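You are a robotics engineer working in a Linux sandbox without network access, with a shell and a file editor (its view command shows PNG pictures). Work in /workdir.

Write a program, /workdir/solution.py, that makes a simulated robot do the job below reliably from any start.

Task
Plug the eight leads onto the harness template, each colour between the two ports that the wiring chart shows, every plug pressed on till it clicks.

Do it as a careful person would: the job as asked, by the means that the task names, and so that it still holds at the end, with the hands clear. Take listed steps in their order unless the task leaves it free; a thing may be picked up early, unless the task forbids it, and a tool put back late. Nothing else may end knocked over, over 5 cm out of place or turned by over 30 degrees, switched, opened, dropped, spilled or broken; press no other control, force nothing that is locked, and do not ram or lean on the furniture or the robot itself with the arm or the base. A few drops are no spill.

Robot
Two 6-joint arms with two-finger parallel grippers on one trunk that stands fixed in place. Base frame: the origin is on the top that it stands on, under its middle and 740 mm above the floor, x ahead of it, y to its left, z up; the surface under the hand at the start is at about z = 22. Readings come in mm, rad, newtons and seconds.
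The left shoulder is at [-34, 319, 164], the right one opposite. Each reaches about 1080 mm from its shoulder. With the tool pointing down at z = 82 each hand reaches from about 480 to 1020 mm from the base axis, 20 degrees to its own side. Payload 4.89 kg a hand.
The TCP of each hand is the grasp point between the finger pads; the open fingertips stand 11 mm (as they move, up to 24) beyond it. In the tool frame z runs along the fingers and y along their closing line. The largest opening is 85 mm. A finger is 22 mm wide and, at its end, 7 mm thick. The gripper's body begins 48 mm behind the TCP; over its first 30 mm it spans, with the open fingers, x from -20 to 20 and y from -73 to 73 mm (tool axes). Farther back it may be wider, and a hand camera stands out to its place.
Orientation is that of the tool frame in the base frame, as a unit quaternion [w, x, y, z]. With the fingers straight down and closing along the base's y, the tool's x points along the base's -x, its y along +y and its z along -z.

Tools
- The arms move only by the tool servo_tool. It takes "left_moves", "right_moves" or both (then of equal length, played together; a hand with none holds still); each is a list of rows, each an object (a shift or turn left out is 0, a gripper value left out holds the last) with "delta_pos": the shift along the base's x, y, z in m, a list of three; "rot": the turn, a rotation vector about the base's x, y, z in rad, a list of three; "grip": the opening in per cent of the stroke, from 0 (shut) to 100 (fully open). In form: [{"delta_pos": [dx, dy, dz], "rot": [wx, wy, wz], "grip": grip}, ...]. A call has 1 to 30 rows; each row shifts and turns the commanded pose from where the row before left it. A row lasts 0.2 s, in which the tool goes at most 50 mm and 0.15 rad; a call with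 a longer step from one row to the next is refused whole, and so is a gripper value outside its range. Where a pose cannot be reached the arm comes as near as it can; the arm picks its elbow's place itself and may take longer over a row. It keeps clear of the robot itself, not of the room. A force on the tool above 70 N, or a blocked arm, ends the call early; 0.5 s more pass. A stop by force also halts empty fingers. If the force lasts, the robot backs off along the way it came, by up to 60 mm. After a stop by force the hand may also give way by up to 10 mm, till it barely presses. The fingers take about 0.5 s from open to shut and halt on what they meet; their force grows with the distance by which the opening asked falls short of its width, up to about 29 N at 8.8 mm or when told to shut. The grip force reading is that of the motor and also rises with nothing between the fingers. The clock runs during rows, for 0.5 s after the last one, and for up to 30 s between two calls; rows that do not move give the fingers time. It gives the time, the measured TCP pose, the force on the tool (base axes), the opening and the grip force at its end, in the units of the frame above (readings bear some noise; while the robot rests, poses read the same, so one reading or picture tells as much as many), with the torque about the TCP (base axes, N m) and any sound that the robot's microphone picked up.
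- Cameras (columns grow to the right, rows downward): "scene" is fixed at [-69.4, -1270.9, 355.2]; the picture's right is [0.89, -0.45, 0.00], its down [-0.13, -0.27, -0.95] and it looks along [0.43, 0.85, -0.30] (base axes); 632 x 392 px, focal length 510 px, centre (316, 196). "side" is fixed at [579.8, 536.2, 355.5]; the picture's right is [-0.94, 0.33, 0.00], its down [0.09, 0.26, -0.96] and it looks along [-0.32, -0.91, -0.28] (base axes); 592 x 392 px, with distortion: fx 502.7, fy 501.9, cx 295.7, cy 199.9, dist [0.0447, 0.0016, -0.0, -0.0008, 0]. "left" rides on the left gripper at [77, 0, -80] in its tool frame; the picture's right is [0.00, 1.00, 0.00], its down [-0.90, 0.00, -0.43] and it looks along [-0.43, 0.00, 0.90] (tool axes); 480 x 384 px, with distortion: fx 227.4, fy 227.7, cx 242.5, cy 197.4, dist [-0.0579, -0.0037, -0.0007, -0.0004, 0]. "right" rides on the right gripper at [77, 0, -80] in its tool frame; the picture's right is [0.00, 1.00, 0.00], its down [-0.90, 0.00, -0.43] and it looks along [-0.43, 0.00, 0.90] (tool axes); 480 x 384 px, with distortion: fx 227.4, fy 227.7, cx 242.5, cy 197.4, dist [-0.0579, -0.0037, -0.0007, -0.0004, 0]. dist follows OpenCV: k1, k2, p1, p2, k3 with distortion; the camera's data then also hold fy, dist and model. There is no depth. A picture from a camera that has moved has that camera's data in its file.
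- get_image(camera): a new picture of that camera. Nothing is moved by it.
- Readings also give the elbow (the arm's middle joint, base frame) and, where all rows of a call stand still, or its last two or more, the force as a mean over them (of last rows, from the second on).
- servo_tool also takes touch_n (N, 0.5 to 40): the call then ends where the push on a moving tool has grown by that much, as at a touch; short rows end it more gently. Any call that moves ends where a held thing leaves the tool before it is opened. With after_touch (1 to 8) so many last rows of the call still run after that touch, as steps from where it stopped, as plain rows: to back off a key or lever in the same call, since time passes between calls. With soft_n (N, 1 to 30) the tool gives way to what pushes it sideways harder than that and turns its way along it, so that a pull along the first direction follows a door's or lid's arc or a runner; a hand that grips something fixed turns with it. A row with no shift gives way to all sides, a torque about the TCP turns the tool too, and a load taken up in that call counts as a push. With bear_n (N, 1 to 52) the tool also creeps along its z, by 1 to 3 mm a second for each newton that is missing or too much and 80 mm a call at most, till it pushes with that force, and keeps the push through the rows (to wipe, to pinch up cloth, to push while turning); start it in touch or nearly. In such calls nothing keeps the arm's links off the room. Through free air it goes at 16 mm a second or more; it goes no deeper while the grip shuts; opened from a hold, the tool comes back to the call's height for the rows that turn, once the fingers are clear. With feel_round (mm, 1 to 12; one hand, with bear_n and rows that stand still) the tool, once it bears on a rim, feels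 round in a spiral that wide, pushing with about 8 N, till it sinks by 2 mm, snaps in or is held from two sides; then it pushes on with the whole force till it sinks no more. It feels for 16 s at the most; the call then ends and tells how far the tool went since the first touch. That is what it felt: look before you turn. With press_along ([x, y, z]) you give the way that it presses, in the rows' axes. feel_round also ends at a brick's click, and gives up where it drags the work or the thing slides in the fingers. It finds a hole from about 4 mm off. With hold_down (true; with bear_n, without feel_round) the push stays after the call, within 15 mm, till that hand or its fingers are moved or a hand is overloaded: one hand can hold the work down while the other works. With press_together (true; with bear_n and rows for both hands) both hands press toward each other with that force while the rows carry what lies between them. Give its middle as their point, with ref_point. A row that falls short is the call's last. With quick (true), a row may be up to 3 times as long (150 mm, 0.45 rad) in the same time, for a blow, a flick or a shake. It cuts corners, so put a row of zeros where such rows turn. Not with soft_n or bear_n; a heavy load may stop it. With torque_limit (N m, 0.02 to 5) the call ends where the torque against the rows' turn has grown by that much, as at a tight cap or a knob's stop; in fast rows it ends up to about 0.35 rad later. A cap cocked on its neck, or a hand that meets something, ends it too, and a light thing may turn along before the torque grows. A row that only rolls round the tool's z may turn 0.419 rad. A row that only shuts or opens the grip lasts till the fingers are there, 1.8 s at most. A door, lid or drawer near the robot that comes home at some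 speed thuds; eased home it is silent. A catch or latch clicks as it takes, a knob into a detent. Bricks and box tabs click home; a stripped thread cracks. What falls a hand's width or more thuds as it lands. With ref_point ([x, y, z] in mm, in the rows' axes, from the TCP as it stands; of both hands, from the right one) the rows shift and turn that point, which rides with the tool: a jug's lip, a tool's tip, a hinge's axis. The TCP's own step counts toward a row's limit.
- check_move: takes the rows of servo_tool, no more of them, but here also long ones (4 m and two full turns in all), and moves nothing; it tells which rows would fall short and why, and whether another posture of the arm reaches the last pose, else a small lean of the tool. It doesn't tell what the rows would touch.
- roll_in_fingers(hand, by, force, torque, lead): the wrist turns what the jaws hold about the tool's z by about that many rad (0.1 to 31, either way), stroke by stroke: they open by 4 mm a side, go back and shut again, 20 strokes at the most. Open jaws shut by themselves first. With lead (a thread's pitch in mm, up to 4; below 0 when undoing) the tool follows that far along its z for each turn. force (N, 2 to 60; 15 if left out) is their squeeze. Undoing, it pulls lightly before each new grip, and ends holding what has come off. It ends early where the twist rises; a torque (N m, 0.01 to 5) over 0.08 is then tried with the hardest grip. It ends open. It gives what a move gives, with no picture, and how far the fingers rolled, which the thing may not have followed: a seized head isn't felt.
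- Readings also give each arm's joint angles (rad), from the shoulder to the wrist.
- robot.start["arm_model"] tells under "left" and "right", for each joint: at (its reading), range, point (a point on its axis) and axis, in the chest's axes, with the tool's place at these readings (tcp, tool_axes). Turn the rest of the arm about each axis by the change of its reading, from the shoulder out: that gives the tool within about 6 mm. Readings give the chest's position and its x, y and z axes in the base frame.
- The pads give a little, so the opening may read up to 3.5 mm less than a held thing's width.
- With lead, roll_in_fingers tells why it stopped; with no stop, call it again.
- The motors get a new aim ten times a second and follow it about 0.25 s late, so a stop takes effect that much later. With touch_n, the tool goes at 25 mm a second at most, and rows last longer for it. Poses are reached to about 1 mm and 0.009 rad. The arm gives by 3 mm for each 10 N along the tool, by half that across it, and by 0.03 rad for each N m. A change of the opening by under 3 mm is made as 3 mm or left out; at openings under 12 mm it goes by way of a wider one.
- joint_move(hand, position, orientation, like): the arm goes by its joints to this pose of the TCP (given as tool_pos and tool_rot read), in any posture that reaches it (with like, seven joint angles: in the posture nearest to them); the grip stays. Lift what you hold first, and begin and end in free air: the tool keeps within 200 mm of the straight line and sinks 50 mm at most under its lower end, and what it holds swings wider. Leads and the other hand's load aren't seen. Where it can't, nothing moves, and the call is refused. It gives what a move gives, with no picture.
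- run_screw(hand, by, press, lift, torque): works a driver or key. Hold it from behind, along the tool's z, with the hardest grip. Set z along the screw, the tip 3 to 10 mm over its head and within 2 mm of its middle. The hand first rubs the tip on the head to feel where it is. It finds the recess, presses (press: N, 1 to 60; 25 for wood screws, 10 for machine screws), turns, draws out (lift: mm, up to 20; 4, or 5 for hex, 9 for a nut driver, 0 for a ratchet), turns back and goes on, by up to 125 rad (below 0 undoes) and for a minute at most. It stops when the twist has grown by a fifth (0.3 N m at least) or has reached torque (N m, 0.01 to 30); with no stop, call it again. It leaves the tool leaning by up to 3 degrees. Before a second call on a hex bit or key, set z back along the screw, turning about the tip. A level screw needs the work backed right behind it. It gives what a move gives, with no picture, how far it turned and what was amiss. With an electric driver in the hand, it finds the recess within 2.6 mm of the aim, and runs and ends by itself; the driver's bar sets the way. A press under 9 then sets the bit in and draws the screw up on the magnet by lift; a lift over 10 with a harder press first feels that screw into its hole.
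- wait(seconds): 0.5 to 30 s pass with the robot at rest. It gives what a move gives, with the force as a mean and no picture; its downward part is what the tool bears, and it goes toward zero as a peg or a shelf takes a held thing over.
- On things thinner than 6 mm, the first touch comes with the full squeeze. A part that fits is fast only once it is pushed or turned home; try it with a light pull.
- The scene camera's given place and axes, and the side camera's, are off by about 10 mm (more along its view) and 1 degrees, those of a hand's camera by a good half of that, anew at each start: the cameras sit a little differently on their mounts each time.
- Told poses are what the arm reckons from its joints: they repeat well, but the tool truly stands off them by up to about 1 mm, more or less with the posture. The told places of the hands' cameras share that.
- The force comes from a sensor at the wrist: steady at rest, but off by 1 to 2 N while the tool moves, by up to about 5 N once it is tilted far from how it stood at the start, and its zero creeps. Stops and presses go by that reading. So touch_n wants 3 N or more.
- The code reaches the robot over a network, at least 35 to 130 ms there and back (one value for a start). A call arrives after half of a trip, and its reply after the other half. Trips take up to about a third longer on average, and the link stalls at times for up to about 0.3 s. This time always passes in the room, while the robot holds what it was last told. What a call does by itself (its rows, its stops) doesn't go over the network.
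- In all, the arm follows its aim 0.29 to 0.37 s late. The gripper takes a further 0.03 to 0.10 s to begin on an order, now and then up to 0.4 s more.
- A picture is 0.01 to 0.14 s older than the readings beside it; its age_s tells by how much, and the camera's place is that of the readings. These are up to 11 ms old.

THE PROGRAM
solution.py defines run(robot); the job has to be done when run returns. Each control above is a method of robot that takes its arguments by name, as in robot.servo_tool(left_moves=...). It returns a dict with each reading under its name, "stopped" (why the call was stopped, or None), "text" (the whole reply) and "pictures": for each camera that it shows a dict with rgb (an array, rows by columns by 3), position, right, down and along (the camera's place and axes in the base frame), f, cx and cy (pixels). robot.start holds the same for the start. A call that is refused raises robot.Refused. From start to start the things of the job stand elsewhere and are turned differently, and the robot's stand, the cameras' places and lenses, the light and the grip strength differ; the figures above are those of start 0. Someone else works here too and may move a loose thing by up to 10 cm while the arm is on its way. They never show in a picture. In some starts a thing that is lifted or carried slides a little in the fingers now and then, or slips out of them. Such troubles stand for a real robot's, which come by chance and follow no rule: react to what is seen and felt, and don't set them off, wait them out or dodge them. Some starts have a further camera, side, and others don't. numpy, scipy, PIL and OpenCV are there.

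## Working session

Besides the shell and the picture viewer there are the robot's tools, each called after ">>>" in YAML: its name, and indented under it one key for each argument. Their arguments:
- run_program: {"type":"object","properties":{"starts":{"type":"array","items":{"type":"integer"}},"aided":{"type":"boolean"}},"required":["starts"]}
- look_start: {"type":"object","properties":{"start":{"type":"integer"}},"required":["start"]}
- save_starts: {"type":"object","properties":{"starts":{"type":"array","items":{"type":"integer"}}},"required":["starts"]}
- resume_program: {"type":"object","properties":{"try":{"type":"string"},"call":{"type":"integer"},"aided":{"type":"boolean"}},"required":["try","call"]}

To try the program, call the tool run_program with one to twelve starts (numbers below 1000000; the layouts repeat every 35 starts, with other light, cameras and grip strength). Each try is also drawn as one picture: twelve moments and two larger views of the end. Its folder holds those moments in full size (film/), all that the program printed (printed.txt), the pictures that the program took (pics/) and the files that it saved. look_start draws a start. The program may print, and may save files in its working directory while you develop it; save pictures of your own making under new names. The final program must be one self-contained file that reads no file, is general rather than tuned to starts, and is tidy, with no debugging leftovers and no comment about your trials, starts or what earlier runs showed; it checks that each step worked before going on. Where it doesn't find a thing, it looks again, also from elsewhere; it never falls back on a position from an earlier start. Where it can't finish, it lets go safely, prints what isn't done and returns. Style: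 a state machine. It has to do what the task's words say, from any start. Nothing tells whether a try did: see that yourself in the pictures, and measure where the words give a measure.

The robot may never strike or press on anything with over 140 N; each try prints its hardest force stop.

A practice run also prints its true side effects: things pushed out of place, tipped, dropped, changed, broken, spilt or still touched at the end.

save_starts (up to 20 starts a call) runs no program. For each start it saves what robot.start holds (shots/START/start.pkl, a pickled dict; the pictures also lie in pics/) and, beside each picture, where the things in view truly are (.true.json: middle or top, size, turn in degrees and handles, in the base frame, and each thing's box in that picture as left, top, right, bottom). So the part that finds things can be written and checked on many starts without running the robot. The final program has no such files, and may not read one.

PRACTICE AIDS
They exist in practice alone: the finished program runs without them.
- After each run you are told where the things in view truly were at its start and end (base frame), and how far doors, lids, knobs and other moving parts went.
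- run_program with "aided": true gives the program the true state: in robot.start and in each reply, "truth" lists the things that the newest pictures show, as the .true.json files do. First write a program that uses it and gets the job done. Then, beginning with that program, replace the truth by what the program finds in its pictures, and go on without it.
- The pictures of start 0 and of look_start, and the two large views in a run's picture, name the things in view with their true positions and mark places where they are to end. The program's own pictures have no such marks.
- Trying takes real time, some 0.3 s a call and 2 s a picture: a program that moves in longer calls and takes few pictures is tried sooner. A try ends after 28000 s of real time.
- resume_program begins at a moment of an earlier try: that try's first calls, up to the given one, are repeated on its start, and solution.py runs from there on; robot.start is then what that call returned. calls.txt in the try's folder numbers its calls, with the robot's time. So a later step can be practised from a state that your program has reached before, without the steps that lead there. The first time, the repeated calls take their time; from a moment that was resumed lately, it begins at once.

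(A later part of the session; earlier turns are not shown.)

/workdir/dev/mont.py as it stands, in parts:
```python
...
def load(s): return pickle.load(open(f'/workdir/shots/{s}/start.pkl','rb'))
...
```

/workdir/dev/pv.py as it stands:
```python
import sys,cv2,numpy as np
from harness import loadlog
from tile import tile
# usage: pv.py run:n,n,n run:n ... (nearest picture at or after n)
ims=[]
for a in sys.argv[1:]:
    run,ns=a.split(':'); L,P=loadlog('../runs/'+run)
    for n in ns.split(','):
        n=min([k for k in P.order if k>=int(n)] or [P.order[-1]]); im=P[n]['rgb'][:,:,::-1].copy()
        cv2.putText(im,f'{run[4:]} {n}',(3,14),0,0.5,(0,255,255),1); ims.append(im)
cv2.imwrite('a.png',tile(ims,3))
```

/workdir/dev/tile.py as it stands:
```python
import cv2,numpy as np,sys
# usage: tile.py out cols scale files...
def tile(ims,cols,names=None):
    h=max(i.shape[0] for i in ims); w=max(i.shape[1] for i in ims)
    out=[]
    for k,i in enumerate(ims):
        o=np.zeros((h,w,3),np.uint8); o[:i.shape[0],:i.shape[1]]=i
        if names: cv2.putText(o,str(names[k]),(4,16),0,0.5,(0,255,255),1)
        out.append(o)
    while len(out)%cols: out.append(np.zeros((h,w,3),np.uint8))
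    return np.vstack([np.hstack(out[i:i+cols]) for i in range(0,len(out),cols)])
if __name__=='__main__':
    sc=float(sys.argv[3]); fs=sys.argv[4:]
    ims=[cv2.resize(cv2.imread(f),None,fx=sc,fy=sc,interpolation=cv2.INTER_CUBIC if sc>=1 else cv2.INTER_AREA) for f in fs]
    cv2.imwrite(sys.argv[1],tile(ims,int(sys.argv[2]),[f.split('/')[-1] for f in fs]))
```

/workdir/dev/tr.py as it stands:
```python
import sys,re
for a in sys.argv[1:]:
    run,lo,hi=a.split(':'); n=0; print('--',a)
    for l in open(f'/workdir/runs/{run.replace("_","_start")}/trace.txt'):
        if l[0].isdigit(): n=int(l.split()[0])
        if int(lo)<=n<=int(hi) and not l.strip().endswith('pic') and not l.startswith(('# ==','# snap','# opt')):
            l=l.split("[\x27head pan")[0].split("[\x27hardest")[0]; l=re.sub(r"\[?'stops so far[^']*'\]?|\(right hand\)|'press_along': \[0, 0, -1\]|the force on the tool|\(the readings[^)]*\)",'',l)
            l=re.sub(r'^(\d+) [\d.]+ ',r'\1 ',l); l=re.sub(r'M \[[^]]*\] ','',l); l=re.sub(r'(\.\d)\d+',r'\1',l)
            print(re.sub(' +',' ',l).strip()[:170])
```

>>> resume_program:
  try: "018_start46"
  call: 274
  aided: true

```text
start 46: the program ran to its end; ended at 570 s after 11 calls; force stops 0; side effects: none; picture: runs/026_start46/film.png
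truly, at the start (base frame, mm): white lead middle [255.0, -82.0, 6.0]; white plug middle [178.0, -119.0, 10.0], turned 57.0 degrees; white plug middle [338.0, -101.0, 10.0], turned 136.0 degrees; yellow lead middle [263.0, -788.0, 4.0]; yellow plug middle [169.0, -779.0, 10.0], turned 50.0 degrees; yellow plug middle [364.0, -774.0, 8.0], turned -159.0 degrees; blue lead middle [282.0, -605.0, 4.0]; blue plug middle [144.0, -654.0, 10.0], turned 43.0 degrees; blue plug middle [427.0, -625.0, 10.0], turned 149.0 degrees; green lead middle [259.0, -725.0, 5.0]; green plug middle [166.0, -730.0, 9.0], turned 162.0 degrees; green plug middle [386.0, -738.0, 10.0], turned 159.0 degrees; purple lead middle [376.0, 16.0, 5.0]; purple plug middle [285.0, 0.0, 8.0], turned 68.0 degrees; purple plug middle [465.0, -18.0, 10.0], turned 110.0 degrees; orange lead middle [279.0, -695.0, 4.0]
truly, at the end (base frame, mm): white lead middle [406.0, -209.0, 31.0]; white plug middle [352.0, -226.0, 37.0], turned 79.0 degrees; white plug middle [431.0, -261.0, 37.0], turned 45.0 degrees; yellow lead middle [431.0, -301.0, 37.0]; yellow plug middle [354.0, -270.0, 37.0], turned 18.0 degrees; yellow plug middle [432.0, -384.0, 38.0], turned 25.0 degrees; blue lead middle [282.0, -605.0, 4.0]; blue plug middle [144.0, -654.0, 10.0], turned 43.0 degrees; blue plug middle [427.0, -625.0, 10.0], turned 149.0 degrees; green lead middle [259.0, -725.0, 5.0]; green plug middle [166.0, -730.0, 9.0], turned 162.0 degrees; green plug middle [386.0, -738.0, 10.0], turned 159.0 degrees; purple lead middle [196.0, -213.0, 29.0]; purple plug middle [145.0, -126.0, 10.0], turned -69.0 degrees; purple plug middle [272.0, -271.0, 37.0], turned 176.0 degrees; orange lead middle [279.0, -695.0, 4.0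]
[(18, array([ 196.7, -123.9,    3.2,   38.3,   -6. ])), (26, array([ 196.7, -123.9,    3.2,   38.3,   -6. ])), (34, array([ 196.7, -123.9,    3.2,   38.3,   -6. ]))] [ 196.7 -123.9    3.2   38.3   -6. ]
18 (array([ 130.6, -131.5,   25.6,   40.4,   67.2]), np.float64(2.296108006966092), True)
26 (array([ 129.4, -132.5,   24.4,   40.6,   59.2]), np.float64(3.0233807342388195), True)
34 (array([ 128.4, -133.5,   22.7,   40.8,   51.2]), np.float64(4.0151162714289015), True)
done 11 [ 139.6 -127.6   53.    40.7   52. ] [ 3.   0.5 -2.2] 25.6 (0, -69.0)
```

```bash
cd /workdir/dev; python tr.py 026_46:0:30 | cut -c1-130; python tr.py 018_47:738:762 | cut -c1-150; python pv.py 018_start47:741,748,752,759,761,763
```

```text
-- 026_46:0:30
# setting [ 128.4 -133.5 22.7 40.8 51.2] True lean 34 from (array([ 208. , -115. , 9.1]), array([ 275.4, -269.6, 39.9]))
1 8 {'touch_n': 7} [177.1, -134.2, 87.1] F [2.0, 0.7, -0.7] op 16.1 30.6
2 7 {'touch_n': 7} [158.9, -137.6, 80.5] F [3.2, 1.3, -1.9] op 16.1 30.4
3 3 [158.9, -137.7, 80.5] F [3.2, 1.0, -2.0] op 16.1 30.9
4 22 {'touch_n': 3} [137.6, -116.4, 80.5] F [4.0, -0.1, -2.1] op 16.1 30.4 stopped in row 22 : TOUCH
# stretched -4.9
5 9 [145.4, -123.9, 47.8] F [3.2, 1.0, -2.2] op 16.1 30.4
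6 5 {'touch_n': 3} [145.3, -124.0, 38.1] F [3.1, 0.7, -1.3] op 16.1 30.8 stopped in row 5 : TOUCH
# set at 0.1
7 13 {'bear_n': 9, } [154.1, -115.1, 36.0] F [-0.6, 0.5, 7.0] op 16.1 30.4
9 1 [154.3, -114.9, 36.0] F [2.9, 0.7, -1.7] op 25.6 0.0
10 3 [155.2, -115.1, 66.8] F [3.0, 0.5, -2.2] op 25.6 0.1
# real 36 cpu 0 sim 570.3
-- 018_47:738:762
738 2 [277.1, -229.1, 72.4] F [-4.6, -0.9, 15.7] op 0.0 28.0 ['heard: snap', 'hardest press of base, trunk or arm so far: 61 N',
# pressed [-4.6 -0.9 15.7] [ 277. -229.1 48.1] 1
739 5 [277.5, -228.9, 105.6] F [0.9, 0.8, -0.1] op 0.0 30.8
# seated green volume in
740 5 [144.2, -133.4, 96.0] F [1.6, 0.5, 0.0] op 85.2 0.1
742 4 [135.8, -0.9, 64.4] F [0.8, 0.4, 0.6] op 85.2 0.0
744 7 [91.1, -97.6, 65.9] F [2.0, 1.5, 0.1] op 85.2 0.1
# exam black [178.8 -60.2 11. ] [181.2 -62.3 11.2] t0 top136 stub59/-0 m0.9 [(64, 0), (232, 91), (242, 90)]
# plan black grasp [176.7 -69.9 7.4 59.3 15.1] op 30.0 beta 15.0 stub 0.0 cost 0.5 port preamp out yaw -98.7 astray 12.0 cost 0.9 spot [ 326.5 -667. 0
746 24 [180.1, -64.3, 65.7] F [0.9, 1.1, 0.2] op 30.4 0.0
747 7 {'touch_n': 6} [180.0, -65.0, 30.7] F [0.8, 1.0, 0.4] op 30.4 0.1
748 1 [180.0, -65.0, 30.7] F [0.8, 0.9, 0.6] op 16.1 37.9
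750 2 {'touch_n': 7} [183.4, -60.3, 70.7] F [0.7, 0.4, -0.7] op 16.1 37.4
# layout 8 []
751 12 {'touch_n': 7} [490.2, -348.3, 263.2] F [0.0, 1.4, -0.9] op 16.1 38.0 stopped in row 11 : TOUCH
# !! LAY_OUT black the cord is caught
# setting [175.5 -68.9 8.1 49.1 15. ] from (array([181.2, -62.3, 11.2]), array([217.5, -20.5, 0. ]))
753 14 {'touch_n': 7} [179.4, -63.8, 51.8] F [0.8, 0.7, 0.6] op 16.1 37.4
754 8 {'touch_n': 3} [179.7, -63.7, 32.3] F [0.9, 0.8, 0.6] op 16.1 37.7 stopped in row 8 : TOUCH
# set at 0.7
756 1 [179.7, -63.8, 32.2] F [0.8, 0.7, 0.4] op 29.4 0.0
757 3 [179.4, -63.8, 64.4] F [1.0, 0.3, 0.3] op 29.4 0.0
758 11 [432.2, -302.8, 69.3] F [-15.9, 13.0, -6.0] op 79.0 0.1 stopped in row 11 : passed its limit at 94 N
# !! LOCATE black stopped in row 11 : passed its limit at 94 N ; the commanded pose is now the m
760 1 [426.9, -301.7, 67.1] F [-4.2, 4.0, -0.9] op 85.2 0.0
761 6 [434.3, -304.5, 127.4] F [1.0, 1.0, -0.1] op 85.2 0.2 ['heard: pop', 'hardest press of base, trunk or arm so far: 61 N',
762 8 [351.5, -541.4, 86.5] F [0.5, 0.5, -0.3] op 0.0 27.1
```

View /workdir/dev/a.png

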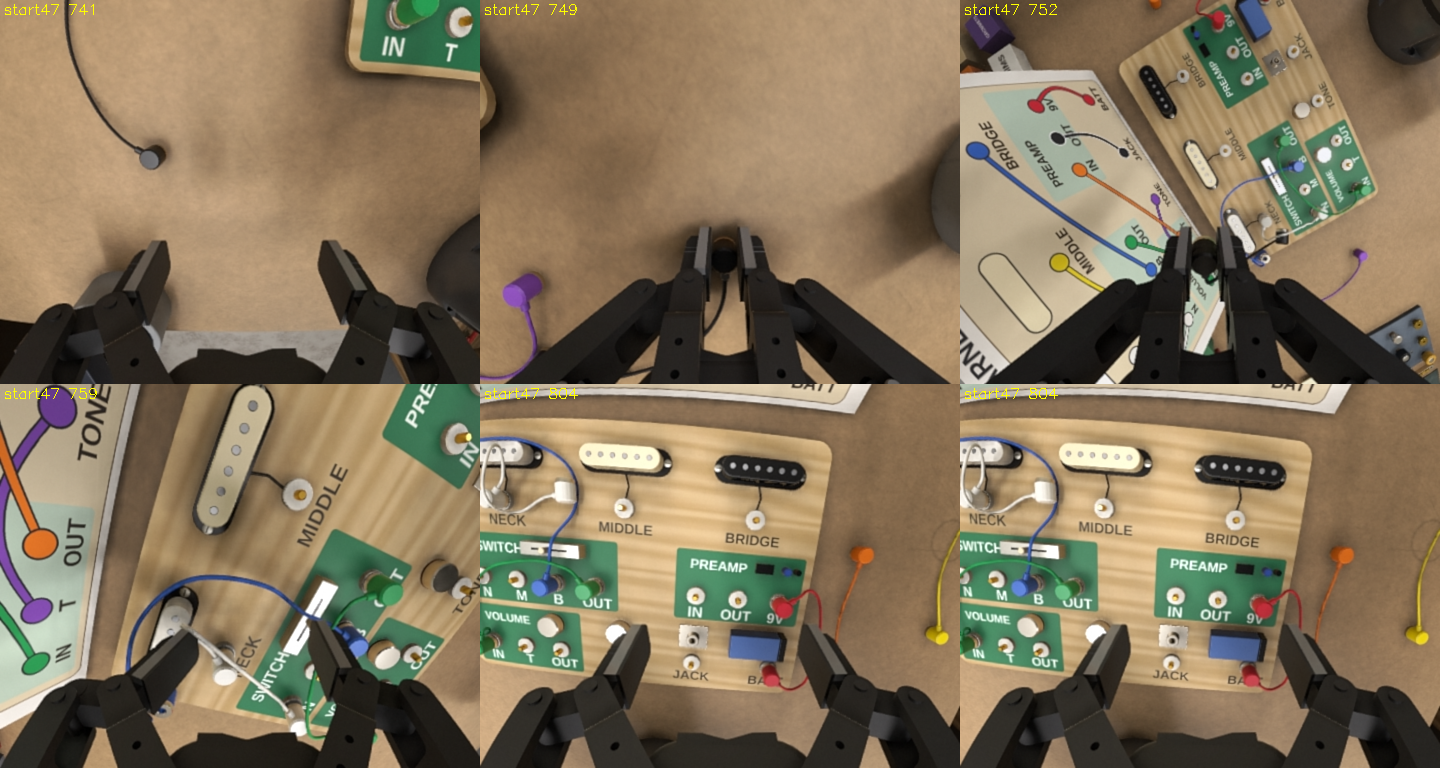

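```bash
cd /workdir/dev; python - <<'E'
import pickle,glob,numpy as np
for f in sorted(glob.glob('../runs/01[78]_start*/log.pkl')):
    L=pickle.load(open(f,'rb')); top={}
    for e in [e for e in L if e[0]=='pic'][-4:]:
        for t in e[3] or []:
            if t['name'].endswith('lead'): top[t['name'][:3]]=round(t['centre'][2]+t['size'][2]/2) if 'size' in t else t
    print(f.split('/')[2],top)
E
sed -n '/^def chart_solid/,/^def /p' parts/p3_board.py | head -20; sed -n '/^def find_stray/,$p' parts/p3_board.py
```

```text
017_start35 {'whi': {'name': 'white lead', 'centre': [403.0, -208.0, 26.0], 'corners': [[437.0, -254.0, 40.0], [442.0, -222.0, 31.0], [369.0, -186.0, 14.0], [354.0, -217.0, 40.0]], 'top_z': 40.0}, 'yel': {'name': 'yellow lead', 'centre': [436.0, -303.0, 49.0], 'corners': [[440.0, -379.0, 40.0], [469.0, -347.0, 44.0], [422.0, -261.0, 57.0], [363.0, -270.0, 40.0]], 'top_z': 65.0}, 'blu': {'name': 'blue lead', 'centre': [442.0, -394.0, 39.0], 'corners': [[440.0, -502.0, 40.0], [448.0, -497.0, 38.0], [411.0, -322.0, 53.0], [363.0, -312.0, 40.0]], 'top_z': 53.0}, 'gre': {'name': 'green lead', 'centre': [363.0, -262.0, 41.0], 'corners': [[360.0, -348.0, 40.0], [398.0, -293.0, 45.0], [352.0, -217.0, 44.0], [286.0, -224.0, 40.0]], 'top_z': 51.0}, 'pur': {'name': 'purple lead', 'centre': [236.0, -308.0, 36.0], 'corners': [[250.0, -364.0, 36.0], [264.0, -374.0, 40.0], [263.0, -271.0, 40.0], [227.0, -261.0, 53.0]], 'top_z': 53.0}, 'ora': {'name': 'orange lead', 'centre': [369.0, -363.0, 34.0], 'corners': [[359.0, -450.0, 42.0], [408.0, -389.0, 24.0], [323.0, -309.0, 35.0], [287.0, -312.0, 40.0]], 'top_z': 42.0}}
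017_start37 {'whi': {'name': 'white lead', 'centre': [412.0, -208.0, 30.0], 'corners': [[437.0, -255.0, 40.0], [449.0, -217.0, 26.0], [373.0, -189.0, 31.0], [355.0, -217.0, 40.0]], 'top_z': 40.0}, 'yel': {'name': 'yellow lead', 'centre': [414.0, -308.0, 46.0], 'corners': [[438.0, -377.0, 40.0], [445.0, -371.0, 40.0], [364.0, -250.0, 48.0], [356.0, -260.0, 40.0]], 'top_z': 65.0}, 'blu': {'name': 'blue lead', 'centre': [445.0, -381.0, 41.0], 'corners': [[439.0, -501.0, 40.0], [463.0, -475.0, 33.0], [424.0, -307.0, 43.0], [363.0, -312.0, 40.0]], 'top_z': 47.0}, 'gre': {'name': 'green lead', 'centre': [358.0, -258.0, 39.0], 'corners': [[360.0, -347.0, 40.0], [393.0, -307.0, 41.0], [347.0, -206.0, 42.0], [285.0, -222.0, 40.0]], 'top_z': 43.0}, 'pur': {'name': 'purple lead', 'centre': [232.0, -314.0, 36.0], 'corners': [[222.0, -349.0, 21.0], [264.0, -374.0, 40.0], [264.0, -268.0, 40.0], [231.0, -261.0, 48.0]], 'top_z': 50.0}, 'ora': {'name': 'orange lead', 'centre': [261.0, -413.0, 36.0], 'corners': [[298.0, -469.0, 41.0], [340.0, -461.0, 40.0], [265.0, -320.0, 40.0], [232.0, -369.0, 20.0]], 'top_z': 51.0}}
017_start38 {'whi': {'name': 'white lead', 'centre': [407.0, -211.0, 35.0], 'corners': [[437.0, -254.0, 40.0], [452.0, -226.0, 26.0], [369.0, -187.0, 48.0], [354.0, -217.0, 40.0]], 'top_z': 48.0}, 'yel': {'name': 'yellow lead', 'centre': [415.0, -175.0, 24.0], 'corners': [[360.0, -263.0, 40.0], [459.0, -113.0, 8.0], [448.0, -100.0, 13.0], [360.0, -263.0, 40.0]], 'top_z': 40.0}, 'blu': {'name': 'blue lead', 'centre': [449.0, -386.0, 35.0], 'corners': [[438.0, -499.0, 40.0], [478.0, -442.0, 24.0], [399.0, -309.0, 36.0], [363.0, -312.0, 40.0]], 'top_z': 41.0}, 'gre': {'name': 'green lead', 'centre': [364.0, -264.0, 41.0], 'corners': [[362.0, -349.0, 40.0], [401.0, -303.0, 40.0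], [343.0, -216.0, 41.0], [286.0, -224.0, 41.0]], 'top_z': 49.0}, 'pur': {'name': 'purple lead', 'centre': [238.0, -326.0, 36.0], 'corners': [[236.0, -379.0, 20.0], [263.0, -379.0, 40.0], [263.0, -271.0, 40.0], [231.0, -273.0, 52.0]], 'top_z': 55.0}, 'ora': {'name': 'orange lead', 'centre': [367.0, -358.0, 38.0], 'corners': [[361.0, -450.0, 40.0], [398.0, -392.0, 24.0], [364.0, -313.0, 53.0], [287.0, -312.0, 40.0]], 'top_z': 53.0}}
017_start40 {'whi': {'name': 'white lead', 'centre': [407.0, -209.0, 29.0], 'corners': [[435.0, -253.0, 41.0], [450.0, -223.0, 28.0], [361.0, -195.0, 33.0], [352.0, -217.0, 41.0]], 'top_z': 41.0}, 'yel': {'name': 'yellow lead', 'centre': [317.0, -181.0, 26.0], 'corners': [[361.0, -264.0, 40.0], [369.0, -260.0, 40.0], [250.0, -106.0, 8.0], [250.0, -106.0, 8.0]], 'top_z': 44.0}, 'blu': {'name': 'blue lead', 'centre': [431.0, -391.0, 44.0], 'corners': [[440.0, -501.0, 40.0], [453.0, -487.0, 23.0], [392.0, -298.0, 55.0], [362.0, -308.0, 41.0]], 'top_z': 60.0}, 'gre': {'name': 'green lead', 'centre': [358.0, -266.0, 50.0], 'corners': [[361.0, -348.0, 40.0], [390.0, -317.0, 41.0], [334.0, -217.0, 39.0], [286.0, -224.0, 40.0]], 'top_z': 73.0}, 'pur': {'name': 'purple lead', 'centre': [240.0, -323.0, 39.0], 'corners': [[241.0, -379.0, 28.0], [263.0, -379.0, 41.0], [263.0, -270.0, 40.0], [233.0, -270.0, 54.0]], 'top_z': 59.0}, 'ora': {'name': 'orange lead', 'centre': [362.0, -354.0, 38.0], 'corners': [[361.0, -449.0, 40.0], [391.0, -419.0, 24.0], [336.0, -293.0, 44.0], [286.0, -309.0, 40.0]], 'top_z': 52.0}}
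017_start42 {'whi': {'name': 'white lead', 'centre': [410.0, -208.0, 34.0], 'corners': [[438.0, -254.0, 40.0], [447.0, -216.0, 25.0], [371.0, -187.0, 41.0], [354.0, -218.0, 41.0]], 'top_z': 41.0}, 'yel': {'name': 'yellow lead', 'centre': [438.0, -302.0, 44.0], 'corners': [[439.0, -379.0, 41.0], [473.0, -339.0, 40.0], [406.0, -257.0, 46.0], [362.0, -267.0, 40.0]], 'top_z': 51.0}, 'blu': {'name': 'blue lead', 'centre': [258.0, -588.0, 11.0], 'corners': [[249.0, -673.0, 18.0], [249.0, -673.0, 18.0], [270.0, -538.0, 15.0], [245.0, -537.0, 6.0]], 'top_z': 24.0}, 'gre': {'name': 'green lead', 'centre': [362.0, -260.0, 40.0], 'corners': [[361.0, -347.0, 40.0], [400.0, -290.0, 38.0], [333.0, -209.0, 39.0], [285.0, -222.0, 40.0]], 'top_z': 47.0}, 'pur': {'name': 'purple lead', 'centre': [226.0, -314.0, 41.0], 'corners': [[219.0, -346.0, 32.0], [264.0, -374.0, 41.0], [263.0, -271.0, 41.0], [205.0, -281.0, 49.0]], 'top_z': 49.0}, 'ora': {'name': 'orange lead', 'centre': [371.0, -364.0, 33.0], 'corners': [[361.0, -450.0, 40.0], [411.0, -389.0, 25.0], [375.0, -327.0, 35.0], [287.0, -312.0, 40.0]], 'top_z': 40.0}}
017_start46 {'whi': {'name': 'white lead', 'centre': [404.0, -210.0, 33.0], 'corners': [[437.0, -254.0, 40.0], [447.0, -224.0, 28.0], [363.0, -183.0, 40.0], [354.0, -217.0, 40.0]], 'top_z': 40.0}, 'yel': {'name': 'yellow lead', 'centre': [428.0, -301.0, 41.0], 'corners': [[440.0, -380.0, 40.0], [457.0, -355.0, 24.0], [390.0, -248.0, 52.0], [361.0, -265.0, 40.0]], 'top_z': 56.0}, 'blu': {'name': 'blue lead', 'centre': [451.0, -390.0, 49.0], 'corners': [[440.0, -502.0, 40.0], [484.0, -446.0, 41.0], [438.0, -334.0, 62.0], [363.0, -314.0, 40.0]], 'top_z': 62.0}, 'gre': {'name': 'green lead', 'centre': [349.0, -269.0, 47.0], 'corners': [[361.0, -348.0, 40.0], [385.0, -274.0, 50.0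], [370.0, -238.0, 54.0], [287.0, -229.0, 40.0]], 'top_z': 55.0}, 'pur': {'name': 'purple lead', 'centre': [254.0, -324.0, 44.0], 'corners': [[255.0, -404.0, 27.0], [267.0, -262.0, 41.0], [258.0, -254.0, 49.0], [248.0, -399.0, 25.0]], 'top_z': 57.0}, 'ora': {'name': 'orange lead', 'centre': [285.0, -463.0, 48.0], 'corners': [[296.0, -502.0, 66.0], [341.0, -463.0, 40.0], [269.0, -417.0, 37.0], [263.0, -468.0, 65.0]], 'top_z': 74.0}}
017_start47 {'whi': {'name': 'white lead', 'centre': [406.0, -262.0, 63.0], 'corners': [[421.0, -281.0, 79.0], [443.0, -245.0, 50.0], [360.0, -237.0, 42.0], [382.0, -272.0, 72.0]], 'top_z': 81.0}, 'yel': {'name': 'yellow lead', 'centre': [632.0, -936.0, -736.0], 'corners': [[638.0, -1029.0, -734.0], [667.0, -838.0, -727.0], [667.0, -838.0, -727.0], [613.0, -1003.0, -738.0]], 'top_z': -727.0}, 'blu': {'name': 'blue lead', 'centre': [430.0, -355.0, 47.0], 'corners': [[419.0, -406.0, 26.0], [451.0, -397.0, 54.0], [465.0, -292.0, 42.0], [363.0, -314.0, 40.0]], 'top_z': 66.0}, 'gre': {'name': 'green lead', 'centre': [459.0, -1000.0, -736.0], 'corners': [[478.0, -1031.0, -738.0], [523.0, -955.0, -734.0], [437.0, -945.0, -727.0], [422.0, -1025.0, -738.0]], 'top_z': -727.0}, 'pur': {'name': 'purple lead', 'centre': [227.0, -314.0, 43.0], 'corners': [[213.0, -340.0, 36.0], [264.0, -375.0, 42.0], [263.0, -271.0, 40.0], [215.0, -276.0, 52.0]], 'top_z': 52.0}, 'ora': {'name': 'orange lead', 'centre': [294.0, -547.0, 37.0], 'corners': [[267.0, -663.0, 15.0], [344.0, -450.0, 50.0], [327.0, -453.0, 54.0], [267.0, -663.0, 15.0]], 'top_z': 54.0}}
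017_start49 {'whi': {'name': 'white lead', 'centre': [362.0, -207.0, 33.0], 'corners': [[388.0, -255.0, 40.0], [399.0, -216.0, 27.0], [333.0, -186.0, 36.0], [304.0, -217.0, 40.0]], 'top_z': 40.0}, 'yel': {'name': 'yellow lead', 'centre': [383.0, -297.0, 48.0], 'corners': [[388.0, -377.0, 40.0], [418.0, -322.0, 43.0], [359.0, -254.0, 58.0], [313.0, -268.0, 40.0]], 'top_z': 59.0}, 'blu': {'name': 'blue lead', 'centre': [400.0, -388.0, 39.0], 'corners': [[390.0, -502.0, 40.0], [427.0, -464.0, 40.0], [349.0, -307.0, 36.0], [313.0, -312.0, 40.0]], 'top_z': 44.0}, 'gre': {'name': 'green lead', 'centre': [313.0, -263.0, 42.0], 'corners': [[311.0, -348.0, 40.0], [351.0, -301.0, 39.0], [284.0, -216.0, 39.0], [236.0, -224.0, 40.0]], 'top_z': 50.0}, 'pur': {'name': 'purple lead', 'centre': [263.0, -310.0, 39.0], 'corners': [[237.0, -377.0, 40.0], [253.0, -371.0, 37.0], [271.0, -263.0, 58.0], [237.0, -271.0, 40.0]], 'top_z': 58.0}, 'ora': {'name': 'orange lead', 'centre': [222.0, -421.0, 37.0], 'corners': [[244.0, -482.0, 44.0], [289.0, -461.0, 40.0], [216.0, -320.0, 41.0], [208.0, -326.0, 40.0]], 'top_z': 50.0}}
017_start51 {'whi': {'name': 'white lead', 'centre': [409.0, -208.0, 31.0], 'corners': [[437.0, -254.0, 40.0], [451.0, -225.0, 29.0], [373.0, -188.0, 35.0], [354.0, -217.0, 40.0]], 'top_z': 40.0}, 'yel': {'name': 'yellow lead', 'centre': [428.0, -134.0, 18.0], 'corners': [[409.0, -197.0, 13.0], [460.0, -87.0, 9.0], [454.0, -87.0, 2.0], [404.0, -191.0, 19.0]], 'top_z': 35.0}, 'blu': {'name': 'blue lead', 'centre': [449.0, -387.0, 45.0], 'corners': [[440.0, -502.0, 40.0], [478.0, -464.0, 40.0], [414.0, -312.0, 50.0], [362.0, -310.0, 41.0]], 'top_z': 52.0}, 'gre': {'name': 'green lead', 'centre': [336.0, -286.0, 39.0], 'corners': [[361.0, -348.0, 40.0], [378.0, -343.0, 31.0],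 [291.0, -217.0, 42.0], [284.0, -222.0, 42.0]], 'top_z': 52.0}, 'pur': {'name': 'purple lead', 'centre': [234.0, -309.0, 37.0], 'corners': [[250.0, -364.0, 36.0], [264.0, -374.0, 40.0], [263.0, -270.0, 40.0], [224.0, -264.0, 54.0]], 'top_z': 55.0}, 'ora': {'name': 'orange lead', 'centre': [280.0, -411.0, 49.0], 'corners': [[319.0, -480.0, 60.0], [339.0, -458.0, 40.0], [264.0, -315.0, 42.0], [253.0, -321.0, 35.0]], 'top_z': 67.0}}
017_start52 {'whi': {'name': 'white lead', 'centre': [362.0, -209.0, 30.0], 'corners': [[387.0, -254.0, 40.0], [404.0, -226.0, 30.0], [324.0, -190.0, 32.0], [304.0, -218.0, 40.0]], 'top_z': 40.0}, 'yel': {'name': 'yellow lead', 'centre': [369.0, -305.0, 47.0], 'corners': [[390.0, -380.0, 41.0], [399.0, -373.0, 31.0], [364.0, -264.0, 64.0], [312.0, -266.0, 40.0]], 'top_z': 64.0}, 'blu': {'name': 'blue lead', 'centre': [400.0, -388.0, 40.0], 'corners': [[390.0, -502.0, 40.0], [430.0, -455.0, 40.0], [357.0, -312.0, 38.0], [312.0, -312.0, 41.0]], 'top_z': 45.0}, 'gre': {'name': 'green lead', 'centre': [310.0, -261.0, 46.0], 'corners': [[311.0, -348.0, 40.0], [344.0, -308.0, 42.0], [291.0, -212.0, 43.0], [234.0, -222.0, 41.0]], 'top_z': 61.0}, 'pur': {'name': 'purple lead', 'centre': [191.0, -326.0, 38.0], 'corners': [[192.0, -385.0, 27.0], [213.0, -382.0, 40.0], [213.0, -268.0, 40.0], [189.0, -267.0, 48.0]], 'top_z': 57.0}, 'ora': {'name': 'orange lead', 'centre': [319.0, -362.0, 33.0], 'corners': [[311.0, -450.0, 40.0], [359.0, -388.0, 25.0], [272.0, -306.0, 34.0], [237.0, -309.0, 40.0]], 'top_z': 40.0}}
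017_start53 {'whi': {'name': 'white lead', 'centre': [407.0, -207.0, 32.0], 'corners': [[437.0, -254.0, 40.0], [443.0, -215.0, 25.0], [367.0, -184.0, 38.0], [355.0, -217.0, 40.0]], 'top_z': 40.0}, 'yel': {'name': 'yellow lead', 'centre': [434.0, -296.0, 48.0], 'corners': [[438.0, -377.0, 40.0], [466.0, -332.0, 44.0], [412.0, -251.0, 53.0], [361.0, -265.0, 41.0]], 'top_z': 57.0}, 'blu': {'name': 'blue lead', 'centre': [451.0, -389.0, 40.0], 'corners': [[440.0, -502.0, 40.0], [482.0, -456.0, 40.0], [416.0, -315.0, 35.0], [363.0, -312.0, 40.0]], 'top_z': 44.0}, 'gre': {'name': 'green lead', 'centre': [365.0, -260.0, 42.0], 'corners': [[359.0, -346.0, 40.0], [403.0, -270.0, 45.0], [374.0, -223.0, 47.0], [286.0, -224.0, 40.0]], 'top_z': 48.0}, 'pur': {'name': 'purple lead', 'centre': [322.0, -324.0, 38.0], 'corners': [[287.0, -380.0, 41.0], [334.0, -360.0, 27.0], [322.0, -272.0, 47.0], [287.0, -270.0, 40.0]], 'top_z': 47.0}, 'ora': {'name': 'orange lead', 'centre': [257.0, -405.0, 41.0], 'corners': [[281.0, -450.0, 48.0], [339.0, -458.0, 40.0], [264.0, -318.0, 41.0], [218.0, -370.0, 32.0]], 'top_z': 54.0}}
017_start54 {'whi': {'name': 'white lead', 'centre': [410.0, -211.0, 37.0], 'corners': [[436.0, -255.0, 42.0], [455.0, -227.0, 32.0], [371.0, -188.0, 47.0], [354.0, -217.0, 40.0]], 'top_z': 47.0}, 'yel': {'name': 'yellow lead', 'centre': [353.0, -332.0, 50.0], 'corners': [[417.0, -383.0, 40.0], [417.0, -383.0, 40.0], [340.0, -276.0, 40.0], [314.0, -283.0, 58.0]], 'top_z': 73.0}, 'blu': {'name': 'blue lead', 'centre': [443.0, -381.0, 43.0], 'corners': [[440.0, -502.0, 40.0], [448.0, -498.0, 39.0], [413.0, -305.0, 49.0], [363.0, -311.0, 40.0]], 'top_z': 52.0}, 'gre': {'name': 'green lead', 'centre': [262.0, -299.0, 40.0], 'corners': [[339.0, -352.0, 40.0], [339.0, -352.0, 40.0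], [265.0, -236.0, 40.0], [225.0, -259.0, 55.0]], 'top_z': 58.0}, 'pur': {'name': 'purple lead', 'centre': [229.0, -314.0, 40.0], 'corners': [[220.0, -346.0, 27.0], [264.0, -374.0, 40.0], [263.0, -270.0, 40.0], [224.0, -270.0, 55.0]], 'top_z': 55.0}, 'ora': {'name': 'orange lead', 'centre': [258.0, -412.0, 42.0], 'corners': [[271.0, -459.0, 53.0], [339.0, -459.0, 40.0], [266.0, -320.0, 40.0], [223.0, -378.0, 33.0]], 'top_z': 56.0}}
018_start38 {'whi': {'name': 'white lead', 'centre': [412.0, -210.0, 31.0], 'corners': [[438.0, -255.0, 40.0], [452.0, -217.0, 31.0], [372.0, -192.0, 26.0], [354.0, -217.0, 40.0]], 'top_z': 40.0}, 'yel': {'name': 'yellow lead', 'centre': [428.0, -307.0, 35.0], 'corners': [[439.0, -379.0, 41.0], [456.0, -339.0, 30.0], [401.0, -255.0, 33.0], [361.0, -265.0, 40.0]], 'top_z': 43.0}, 'blu': {'name': 'blue lead', 'centre': [451.0, -392.0, 40.0], 'corners': [[440.0, -502.0, 40.0], [481.0, -469.0, 39.0], [415.0, -318.0, 38.0], [363.0, -312.0, 40.0]], 'top_z': 42.0}, 'gre': {'name': 'green lead', 'centre': [261.0, -299.0, 35.0], 'corners': [[339.0, -352.0, 40.0], [339.0, -352.0, 40.0], [265.0, -236.0, 40.0], [219.0, -267.0, 44.0]], 'top_z': 46.0}, 'pur': {'name': 'purple lead', 'centre': [233.0, -325.0, 32.0], 'corners': [[231.0, -381.0, 27.0], [263.0, -379.0, 40.0], [263.0, -271.0, 40.0], [228.0, -270.0, 35.0]], 'top_z': 40.0}, 'ora': {'name': 'orange lead', 'centre': [365.0, -359.0, 38.0], 'corners': [[361.0, -449.0, 40.0], [397.0, -413.0, 24.0], [329.0, -303.0, 37.0], [286.0, -309.0, 40.0]], 'top_z': 53.0}}
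018_start42 {'whi': {'name': 'white lead', 'centre': [412.0, -220.0, 30.0], 'corners': [[437.0, -255.0, 41.0], [456.0, -240.0, 32.0], [377.0, -194.0, 29.0], [355.0, -218.0, 40.0]], 'top_z': 41.0}, 'yel': {'name': 'yellow lead', 'centre': [362.0, -369.0, 37.0], 'corners': [[370.0, -421.0, 43.0], [419.0, -391.0, 40.0], [346.0, -281.0, 42.0], [342.0, -290.0, 42.0]], 'top_z': 43.0}, 'blu': {'name': 'blue lead', 'centre': [194.0, -609.0, 4.0], 'corners': [[120.0, -721.0, 13.0], [279.0, -558.0, 12.0], [258.0, -534.0, 5.0], [120.0, -721.0, 13.0]], 'top_z': 13.0}, 'gre': {'name': 'green lead', 'centre': [264.0, -318.0, 30.0], 'corners': [[312.0, -369.0, 28.0], [341.0, -360.0, 43.0], [267.0, -238.0, 40.0], [218.0, -298.0, 26.0]], 'top_z': 43.0}, 'pur': {'name': 'purple lead', 'centre': [227.0, -314.0, 34.0], 'corners': [[213.0, -339.0, 27.0], [264.0, -374.0, 40.0], [263.0, -270.0, 40.0], [214.0, -274.0, 36.0]], 'top_z': 40.0}, 'ora': {'name': 'orange lead', 'centre': [262.0, -408.0, 45.0], 'corners': [[298.0, -464.0, 33.0], [340.0, -458.0, 41.0], [265.0, -320.0, 40.0], [221.0, -375.0, 40.0]], 'top_z': 62.0}}
018_start46 {'whi': {'name': 'white lead', 'centre': [407.0, -210.0, 30.0], 'corners': [[437.0, -255.0, 40.0], [450.0, -224.0, 31.0], [365.0, -188.0, 25.0], [353.0, -217.0, 40.0]], 'top_z': 40.0}, 'yel': {'name': 'yellow lead', 'centre': [430.0, -301.0, 37.0], 'corners': [[440.0, -381.0, 41.0], [456.0, -364.0, 30.0], [402.0, -250.0, 41.0], [362.0, -267.0, 40.0]], 'top_z': 49.0}, 'blu': {'name': 'blue lead', 'centre': [450.0, -399.0, 42.0], 'corners': [[440.0, -502.0, 40.0], [481.0, -477.0, 53.0], [439.0, -339.0, 36.0], [362.0, -317.0, 40.0]], 'top_z': 53.0}, 'gre': {'name': 'green lead', 'centre': [321.0, -279.0, 36.0], 'corners': [[360.0, -348.0, 40.0], [382.0, -310.0, 40.0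], [260.0, -233.0, 44.0], [259.0, -242.0, 41.0]], 'top_z': 53.0}, 'pur': {'name': 'purple lead', 'centre': [222.0, -211.0, 13.0], 'corners': [[231.0, -267.0, 26.0], [263.0, -270.0, 40.0], [210.0, -125.0, 5.0], [210.0, -125.0, 5.0]], 'top_z': 40.0}, 'ora': {'name': 'orange lead', 'centre': [279.0, -415.0, 39.0], 'corners': [[299.0, -482.0, 36.0], [341.0, -463.0, 40.0], [266.0, -307.0, 28.0], [266.0, -307.0, 28.0]], 'top_z': 55.0}}
018_start47 {'whi': {'name': 'white lead', 'centre': [389.0, -217.0, 33.0], 'corners': [[436.0, -254.0, 41.0], [442.0, -246.0, 40.0], [353.0, -205.0, 23.0], [348.0, -219.0, 25.0]], 'top_z': 41.0}, 'yel': {'name': 'yellow lead', 'centre': [427.0, -298.0, 37.0], 'corners': [[438.0, -377.0, 40.0], [463.0, -343.0, 27.0], [388.0, -244.0, 33.0], [361.0, -265.0, 40.0]], 'top_z': 47.0}, 'blu': {'name': 'blue lead', 'centre': [452.0, -280.0, 39.0], 'corners': [[440.0, -334.0, 31.0], [488.0, -281.0, 39.0], [471.0, -200.0, 38.0], [362.0, -317.0, 41.0]], 'top_z': 57.0}, 'gre': {'name': 'green lead', 'centre': [339.0, -260.0, 35.0], 'corners': [[360.0, -348.0, 40.0], [377.0, -318.0, 45.0], [313.0, -213.0, 29.0], [282.0, -221.0, 30.0]], 'top_z': 45.0}, 'pur': {'name': 'purple lead', 'centre': [318.0, -324.0, 32.0], 'corners': [[287.0, -379.0, 40.0], [321.0, -380.0, 31.0], [322.0, -266.0, 34.0], [287.0, -271.0, 40.0]], 'top_z': 40.0}, 'ora': {'name': 'orange lead', 'centre': [368.0, -361.0, 38.0], 'corners': [[361.0, -450.0, 40.0], [405.0, -395.0, 32.0], [321.0, -306.0, 33.0], [286.0, -309.0, 40.0]], 'top_z': 46.0}}
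018_start51 {'whi': {'name': 'white lead', 'centre': [409.0, -210.0, 30.0], 'corners': [[437.0, -254.0, 40.0], [454.0, -225.0, 32.0], [368.0, -188.0, 27.0], [354.0, -217.0, 40.0]], 'top_z': 40.0}, 'yel': {'name': 'yellow lead', 'centre': [391.0, -342.0, 46.0], 'corners': [[418.0, -384.0, 42.0], [438.0, -381.0, 51.0], [343.0, -280.0, 40.0], [337.0, -287.0, 40.0]], 'top_z': 61.0}, 'blu': {'name': 'blue lead', 'centre': [445.0, -215.0, 22.0], 'corners': [[398.0, -303.0, 34.0], [489.0, -84.0, 7.0], [489.0, -84.0, 7.0], [363.0, -310.0, 40.0]], 'top_z': 40.0}, 'gre': {'name': 'green lead', 'centre': [349.0, -265.0, 33.0], 'corners': [[360.0, -348.0, 40.0], [393.0, -320.0, 39.0], [302.0, -210.0, 23.0], [287.0, -214.0, 26.0]], 'top_z': 40.0}, 'pur': {'name': 'purple lead', 'centre': [296.0, -306.0, 54.0], 'corners': [[287.0, -379.0, 40.0], [296.0, -378.0, 40.0], [302.0, -246.0, 55.0], [293.0, -247.0, 42.0]], 'top_z': 63.0}, 'ora': {'name': 'orange lead', 'centre': [366.0, -360.0, 36.0], 'corners': [[360.0, -449.0, 40.0], [402.0, -406.0, 25.0], [330.0, -306.0, 37.0], [286.0, -309.0, 40.0]], 'top_z': 50.0}}
018_start52 {'whi': {'name': 'white lead', 'centre': [363.0, -215.0, 30.0], 'corners': [[390.0, -257.0, 40.0], [409.0, -231.0, 31.0], [316.0, -196.0, 31.0], [304.0, -217.0, 40.0]], 'top_z': 40.0}, 'yel': {'name': 'yellow lead', 'centre': [372.0, -311.0, 44.0], 'corners': [[389.0, -380.0, 40.0], [410.0, -360.0, 30.0], [320.0, -261.0, 39.0], [312.0, -265.0, 40.0]], 'top_z': 55.0}, 'blu': {'name': 'blue lead', 'centre': [401.0, -390.0, 39.0], 'corners': [[390.0, -502.0, 40.0], [428.0, -465.0, 40.0], [349.0, -311.0, 35.0], [313.0, -312.0, 40.0]], 'top_z': 43.0}, 'gre': {'name': 'green lead', 'centre': [252.0, -299.0, 37.0], 'corners': [[284.0, -367.0, 39.0], [291.0, -362.0, 40.0],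 [217.0, -238.0, 40.0], [201.0, -261.0, 58.0]], 'top_z': 60.0}, 'pur': {'name': 'purple lead', 'centre': [208.0, -323.0, 41.0], 'corners': [[199.0, -385.0, 34.0], [213.0, -380.0, 40.0], [214.0, -268.0, 41.0], [199.0, -261.0, 45.0]], 'top_z': 57.0}, 'ora': {'name': 'orange lead', 'centre': [233.0, -405.0, 33.0], 'corners': [[251.0, -476.0, 28.0], [291.0, -463.0, 40.0], [215.0, -320.0, 40.0], [208.0, -326.0, 39.0]], 'top_z': 41.0}}
def chart_solid(chart):
    """The chart with its stand as (outward normal, offset) of bounding planes."""
    up, across, out = chart_axes(chart[2])
    foot, ahead = chart * [1, 1, 0], level(chart[2])
    return [(out, out @ foot), (across, across @ foot + CHART_HALF_WIDTH), (-across, CHART_HALF_WIDTH - across @ foot),
            (UP, up[2] * CHART_LENGTH), (-ahead, -ahead @ foot)]

def find_stray(views, references, balance, board, colour, seated):
    """(likelihood, place) of a plug of that colour on the template, leaving out those seated at the given places."""
    box = np.array(OUTLINE) + [-10, 10, -10, 10]
    best = 0.0, None
    for height in np.arange(8, 30, 4.0):
        grid = on_board(board, box_grid(box, 1.5) + UP * height)
        votes, shown = [], []
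        for view, reference in zip(views, references):
            now, before = (cv2.GaussianBlur(v.sample(grid) * balance, (0, 0), 0.7) for v in (view, reference))
            vote = newly_coloured(now, before, colour).astype(np.float32)
            vote = cv2.morphologyEx(cv2.morphologyEx(vote, cv2.MORPH_CLOSE, disc(1)), cv2.MORPH_OPEN, disc(2))
            free = view.shows(grid)
            for foot in seated:
                ends = view.at_height(view.project(foot + np.outer((0, HEIGHT), UP)), grid[0, 0, 2])
                free &= segment_distance(grid, *ends) > RADIUS + 1
            votes.append(cv2.GaussianBlur(vote * free, (0, 0), 2.5))
            shown.append(cv2.GaussianBlur(free.astype(np.float32), (0, 0), 2.5))
        score = np.sum(votes, 0) / (np.sum(shown, 0) + 0.4)
        if score.max() > best[0]:
            best = score.max(), grid[np.unravel_index(score.argmax(), score.shape)]
    return best


# ---------------------------------------------------------------- the chart in pictures

# The chart leans on a stand and draws the ports as the template has them. Its place is [x, y, yaw] of its foot.
CHART_SLOPE, CHART_MIDDLE, CHART_STRETCH = 60.0, 142.5, 1.04
CHART_HALF_WIDTH, CHART_LENGTH, CHART_DEPTH = 204.0, 308.0, 190.0


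def chart_axes(yaw):
    """Up the chart's face, across it, and out of it."""
    ahead, slope = level(np.asarray(yaw, float)), np.radians(CHART_SLOPE)
    return (ahead * np.cos(slope) + UP * np.sin(slope), np.cross(UP, ahead),
            UP * np.cos(slope) - ahead * np.sin(slope))


def chart_dots(charts):
    up, across, _ = (a[:, None] for a in chart_axes(charts[:, 2]))
    ports = np.array(list(PORTS.values()), float)
    return (charts * [1, 1, 0])[:, None] + (ports[:, :1] + CHART_MIDDLE) * up + ports[:, 1:] * CHART_STRETCH * across


def read_chart(views, balance, near):
    """The chart's place and the two ports of each colour, or None if they cannot be read for sure."""
    images = [cv2.GaussianBlur(v.rgb * balance, (0, 0), 1.0) for v in views]
    marks = []
    for rgb in images:
        ink = np.max([likeness(rgb, rgb, c) for c in HUES], 0).astype(np.float32)
        marks.append(cv2.GaussianBlur(cv2.morphologyEx(ink, cv2.MORPH_OPEN, disc(3.5)), (0, 0), 2.5))
    chart = np.array(near, float)
    for step, count in ((np.array([5, 5, 2.0]), 16), (np.array([1, 1, 0.4]), 6)):
        charts = chart + np.mgrid[(slice(-count, count + 1),) * 3].reshape(3, -1).T * step
        dots = chart_dots(charts).reshape(-1, len(PORTS) * (2 * count + 1), 3)
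        score = sum(v.sample(dots, mark) * v.shows(dots) for v, mark in zip(views, marks))
        chart = charts[score.reshape(len(charts), -1).sum(1).argmax()]
    dots = chart_dots(chart[None])
    seen = np.array([v.shows(dots)[0] for v in views])
    if not seen.any(0).all():
        return None
    tones = np.array([v.sample(dots, rgb)[0] for v, rgb in zip(views, images)])
    tones = (tones * seen[..., None]).sum(0) / seen.sum(0)[:, None]
    paper = np.tile(np.percentile(tones.max(1), 75) * WOOD / WOOD[0], (len(tones), 1))
    fits = np.array([likeness(tones, paper, c) for c in COLOURS for _ in range(2)])
    slots, ports = linear_sum_assignment(-fits)
    if fits[slots, ports].min() < 0.3:
        return None
    names = np.array(list(PORTS))[ports].reshape(-1, 2)
    return chart, {colour: tuple(map(str, pair)) for colour, pair in zip(COLOURS, names)}


def chart_solid(chart):
    """The chart with its stand as (outward normal, offset) of bounding planes."""
    up, across, out = chart_axes(chart[2])
    foot, ahead = chart * [1, 1, 0], level(chart[2])
    return [(out, out @ foot), (across, across @ foot + CHART_HALF_WIDTH), (-across, CHART_HALF_WIDTH - across @ foot),
            (UP, up[2] * CHART_LENGTH), (-ahead, -ahead @ foot)]
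```

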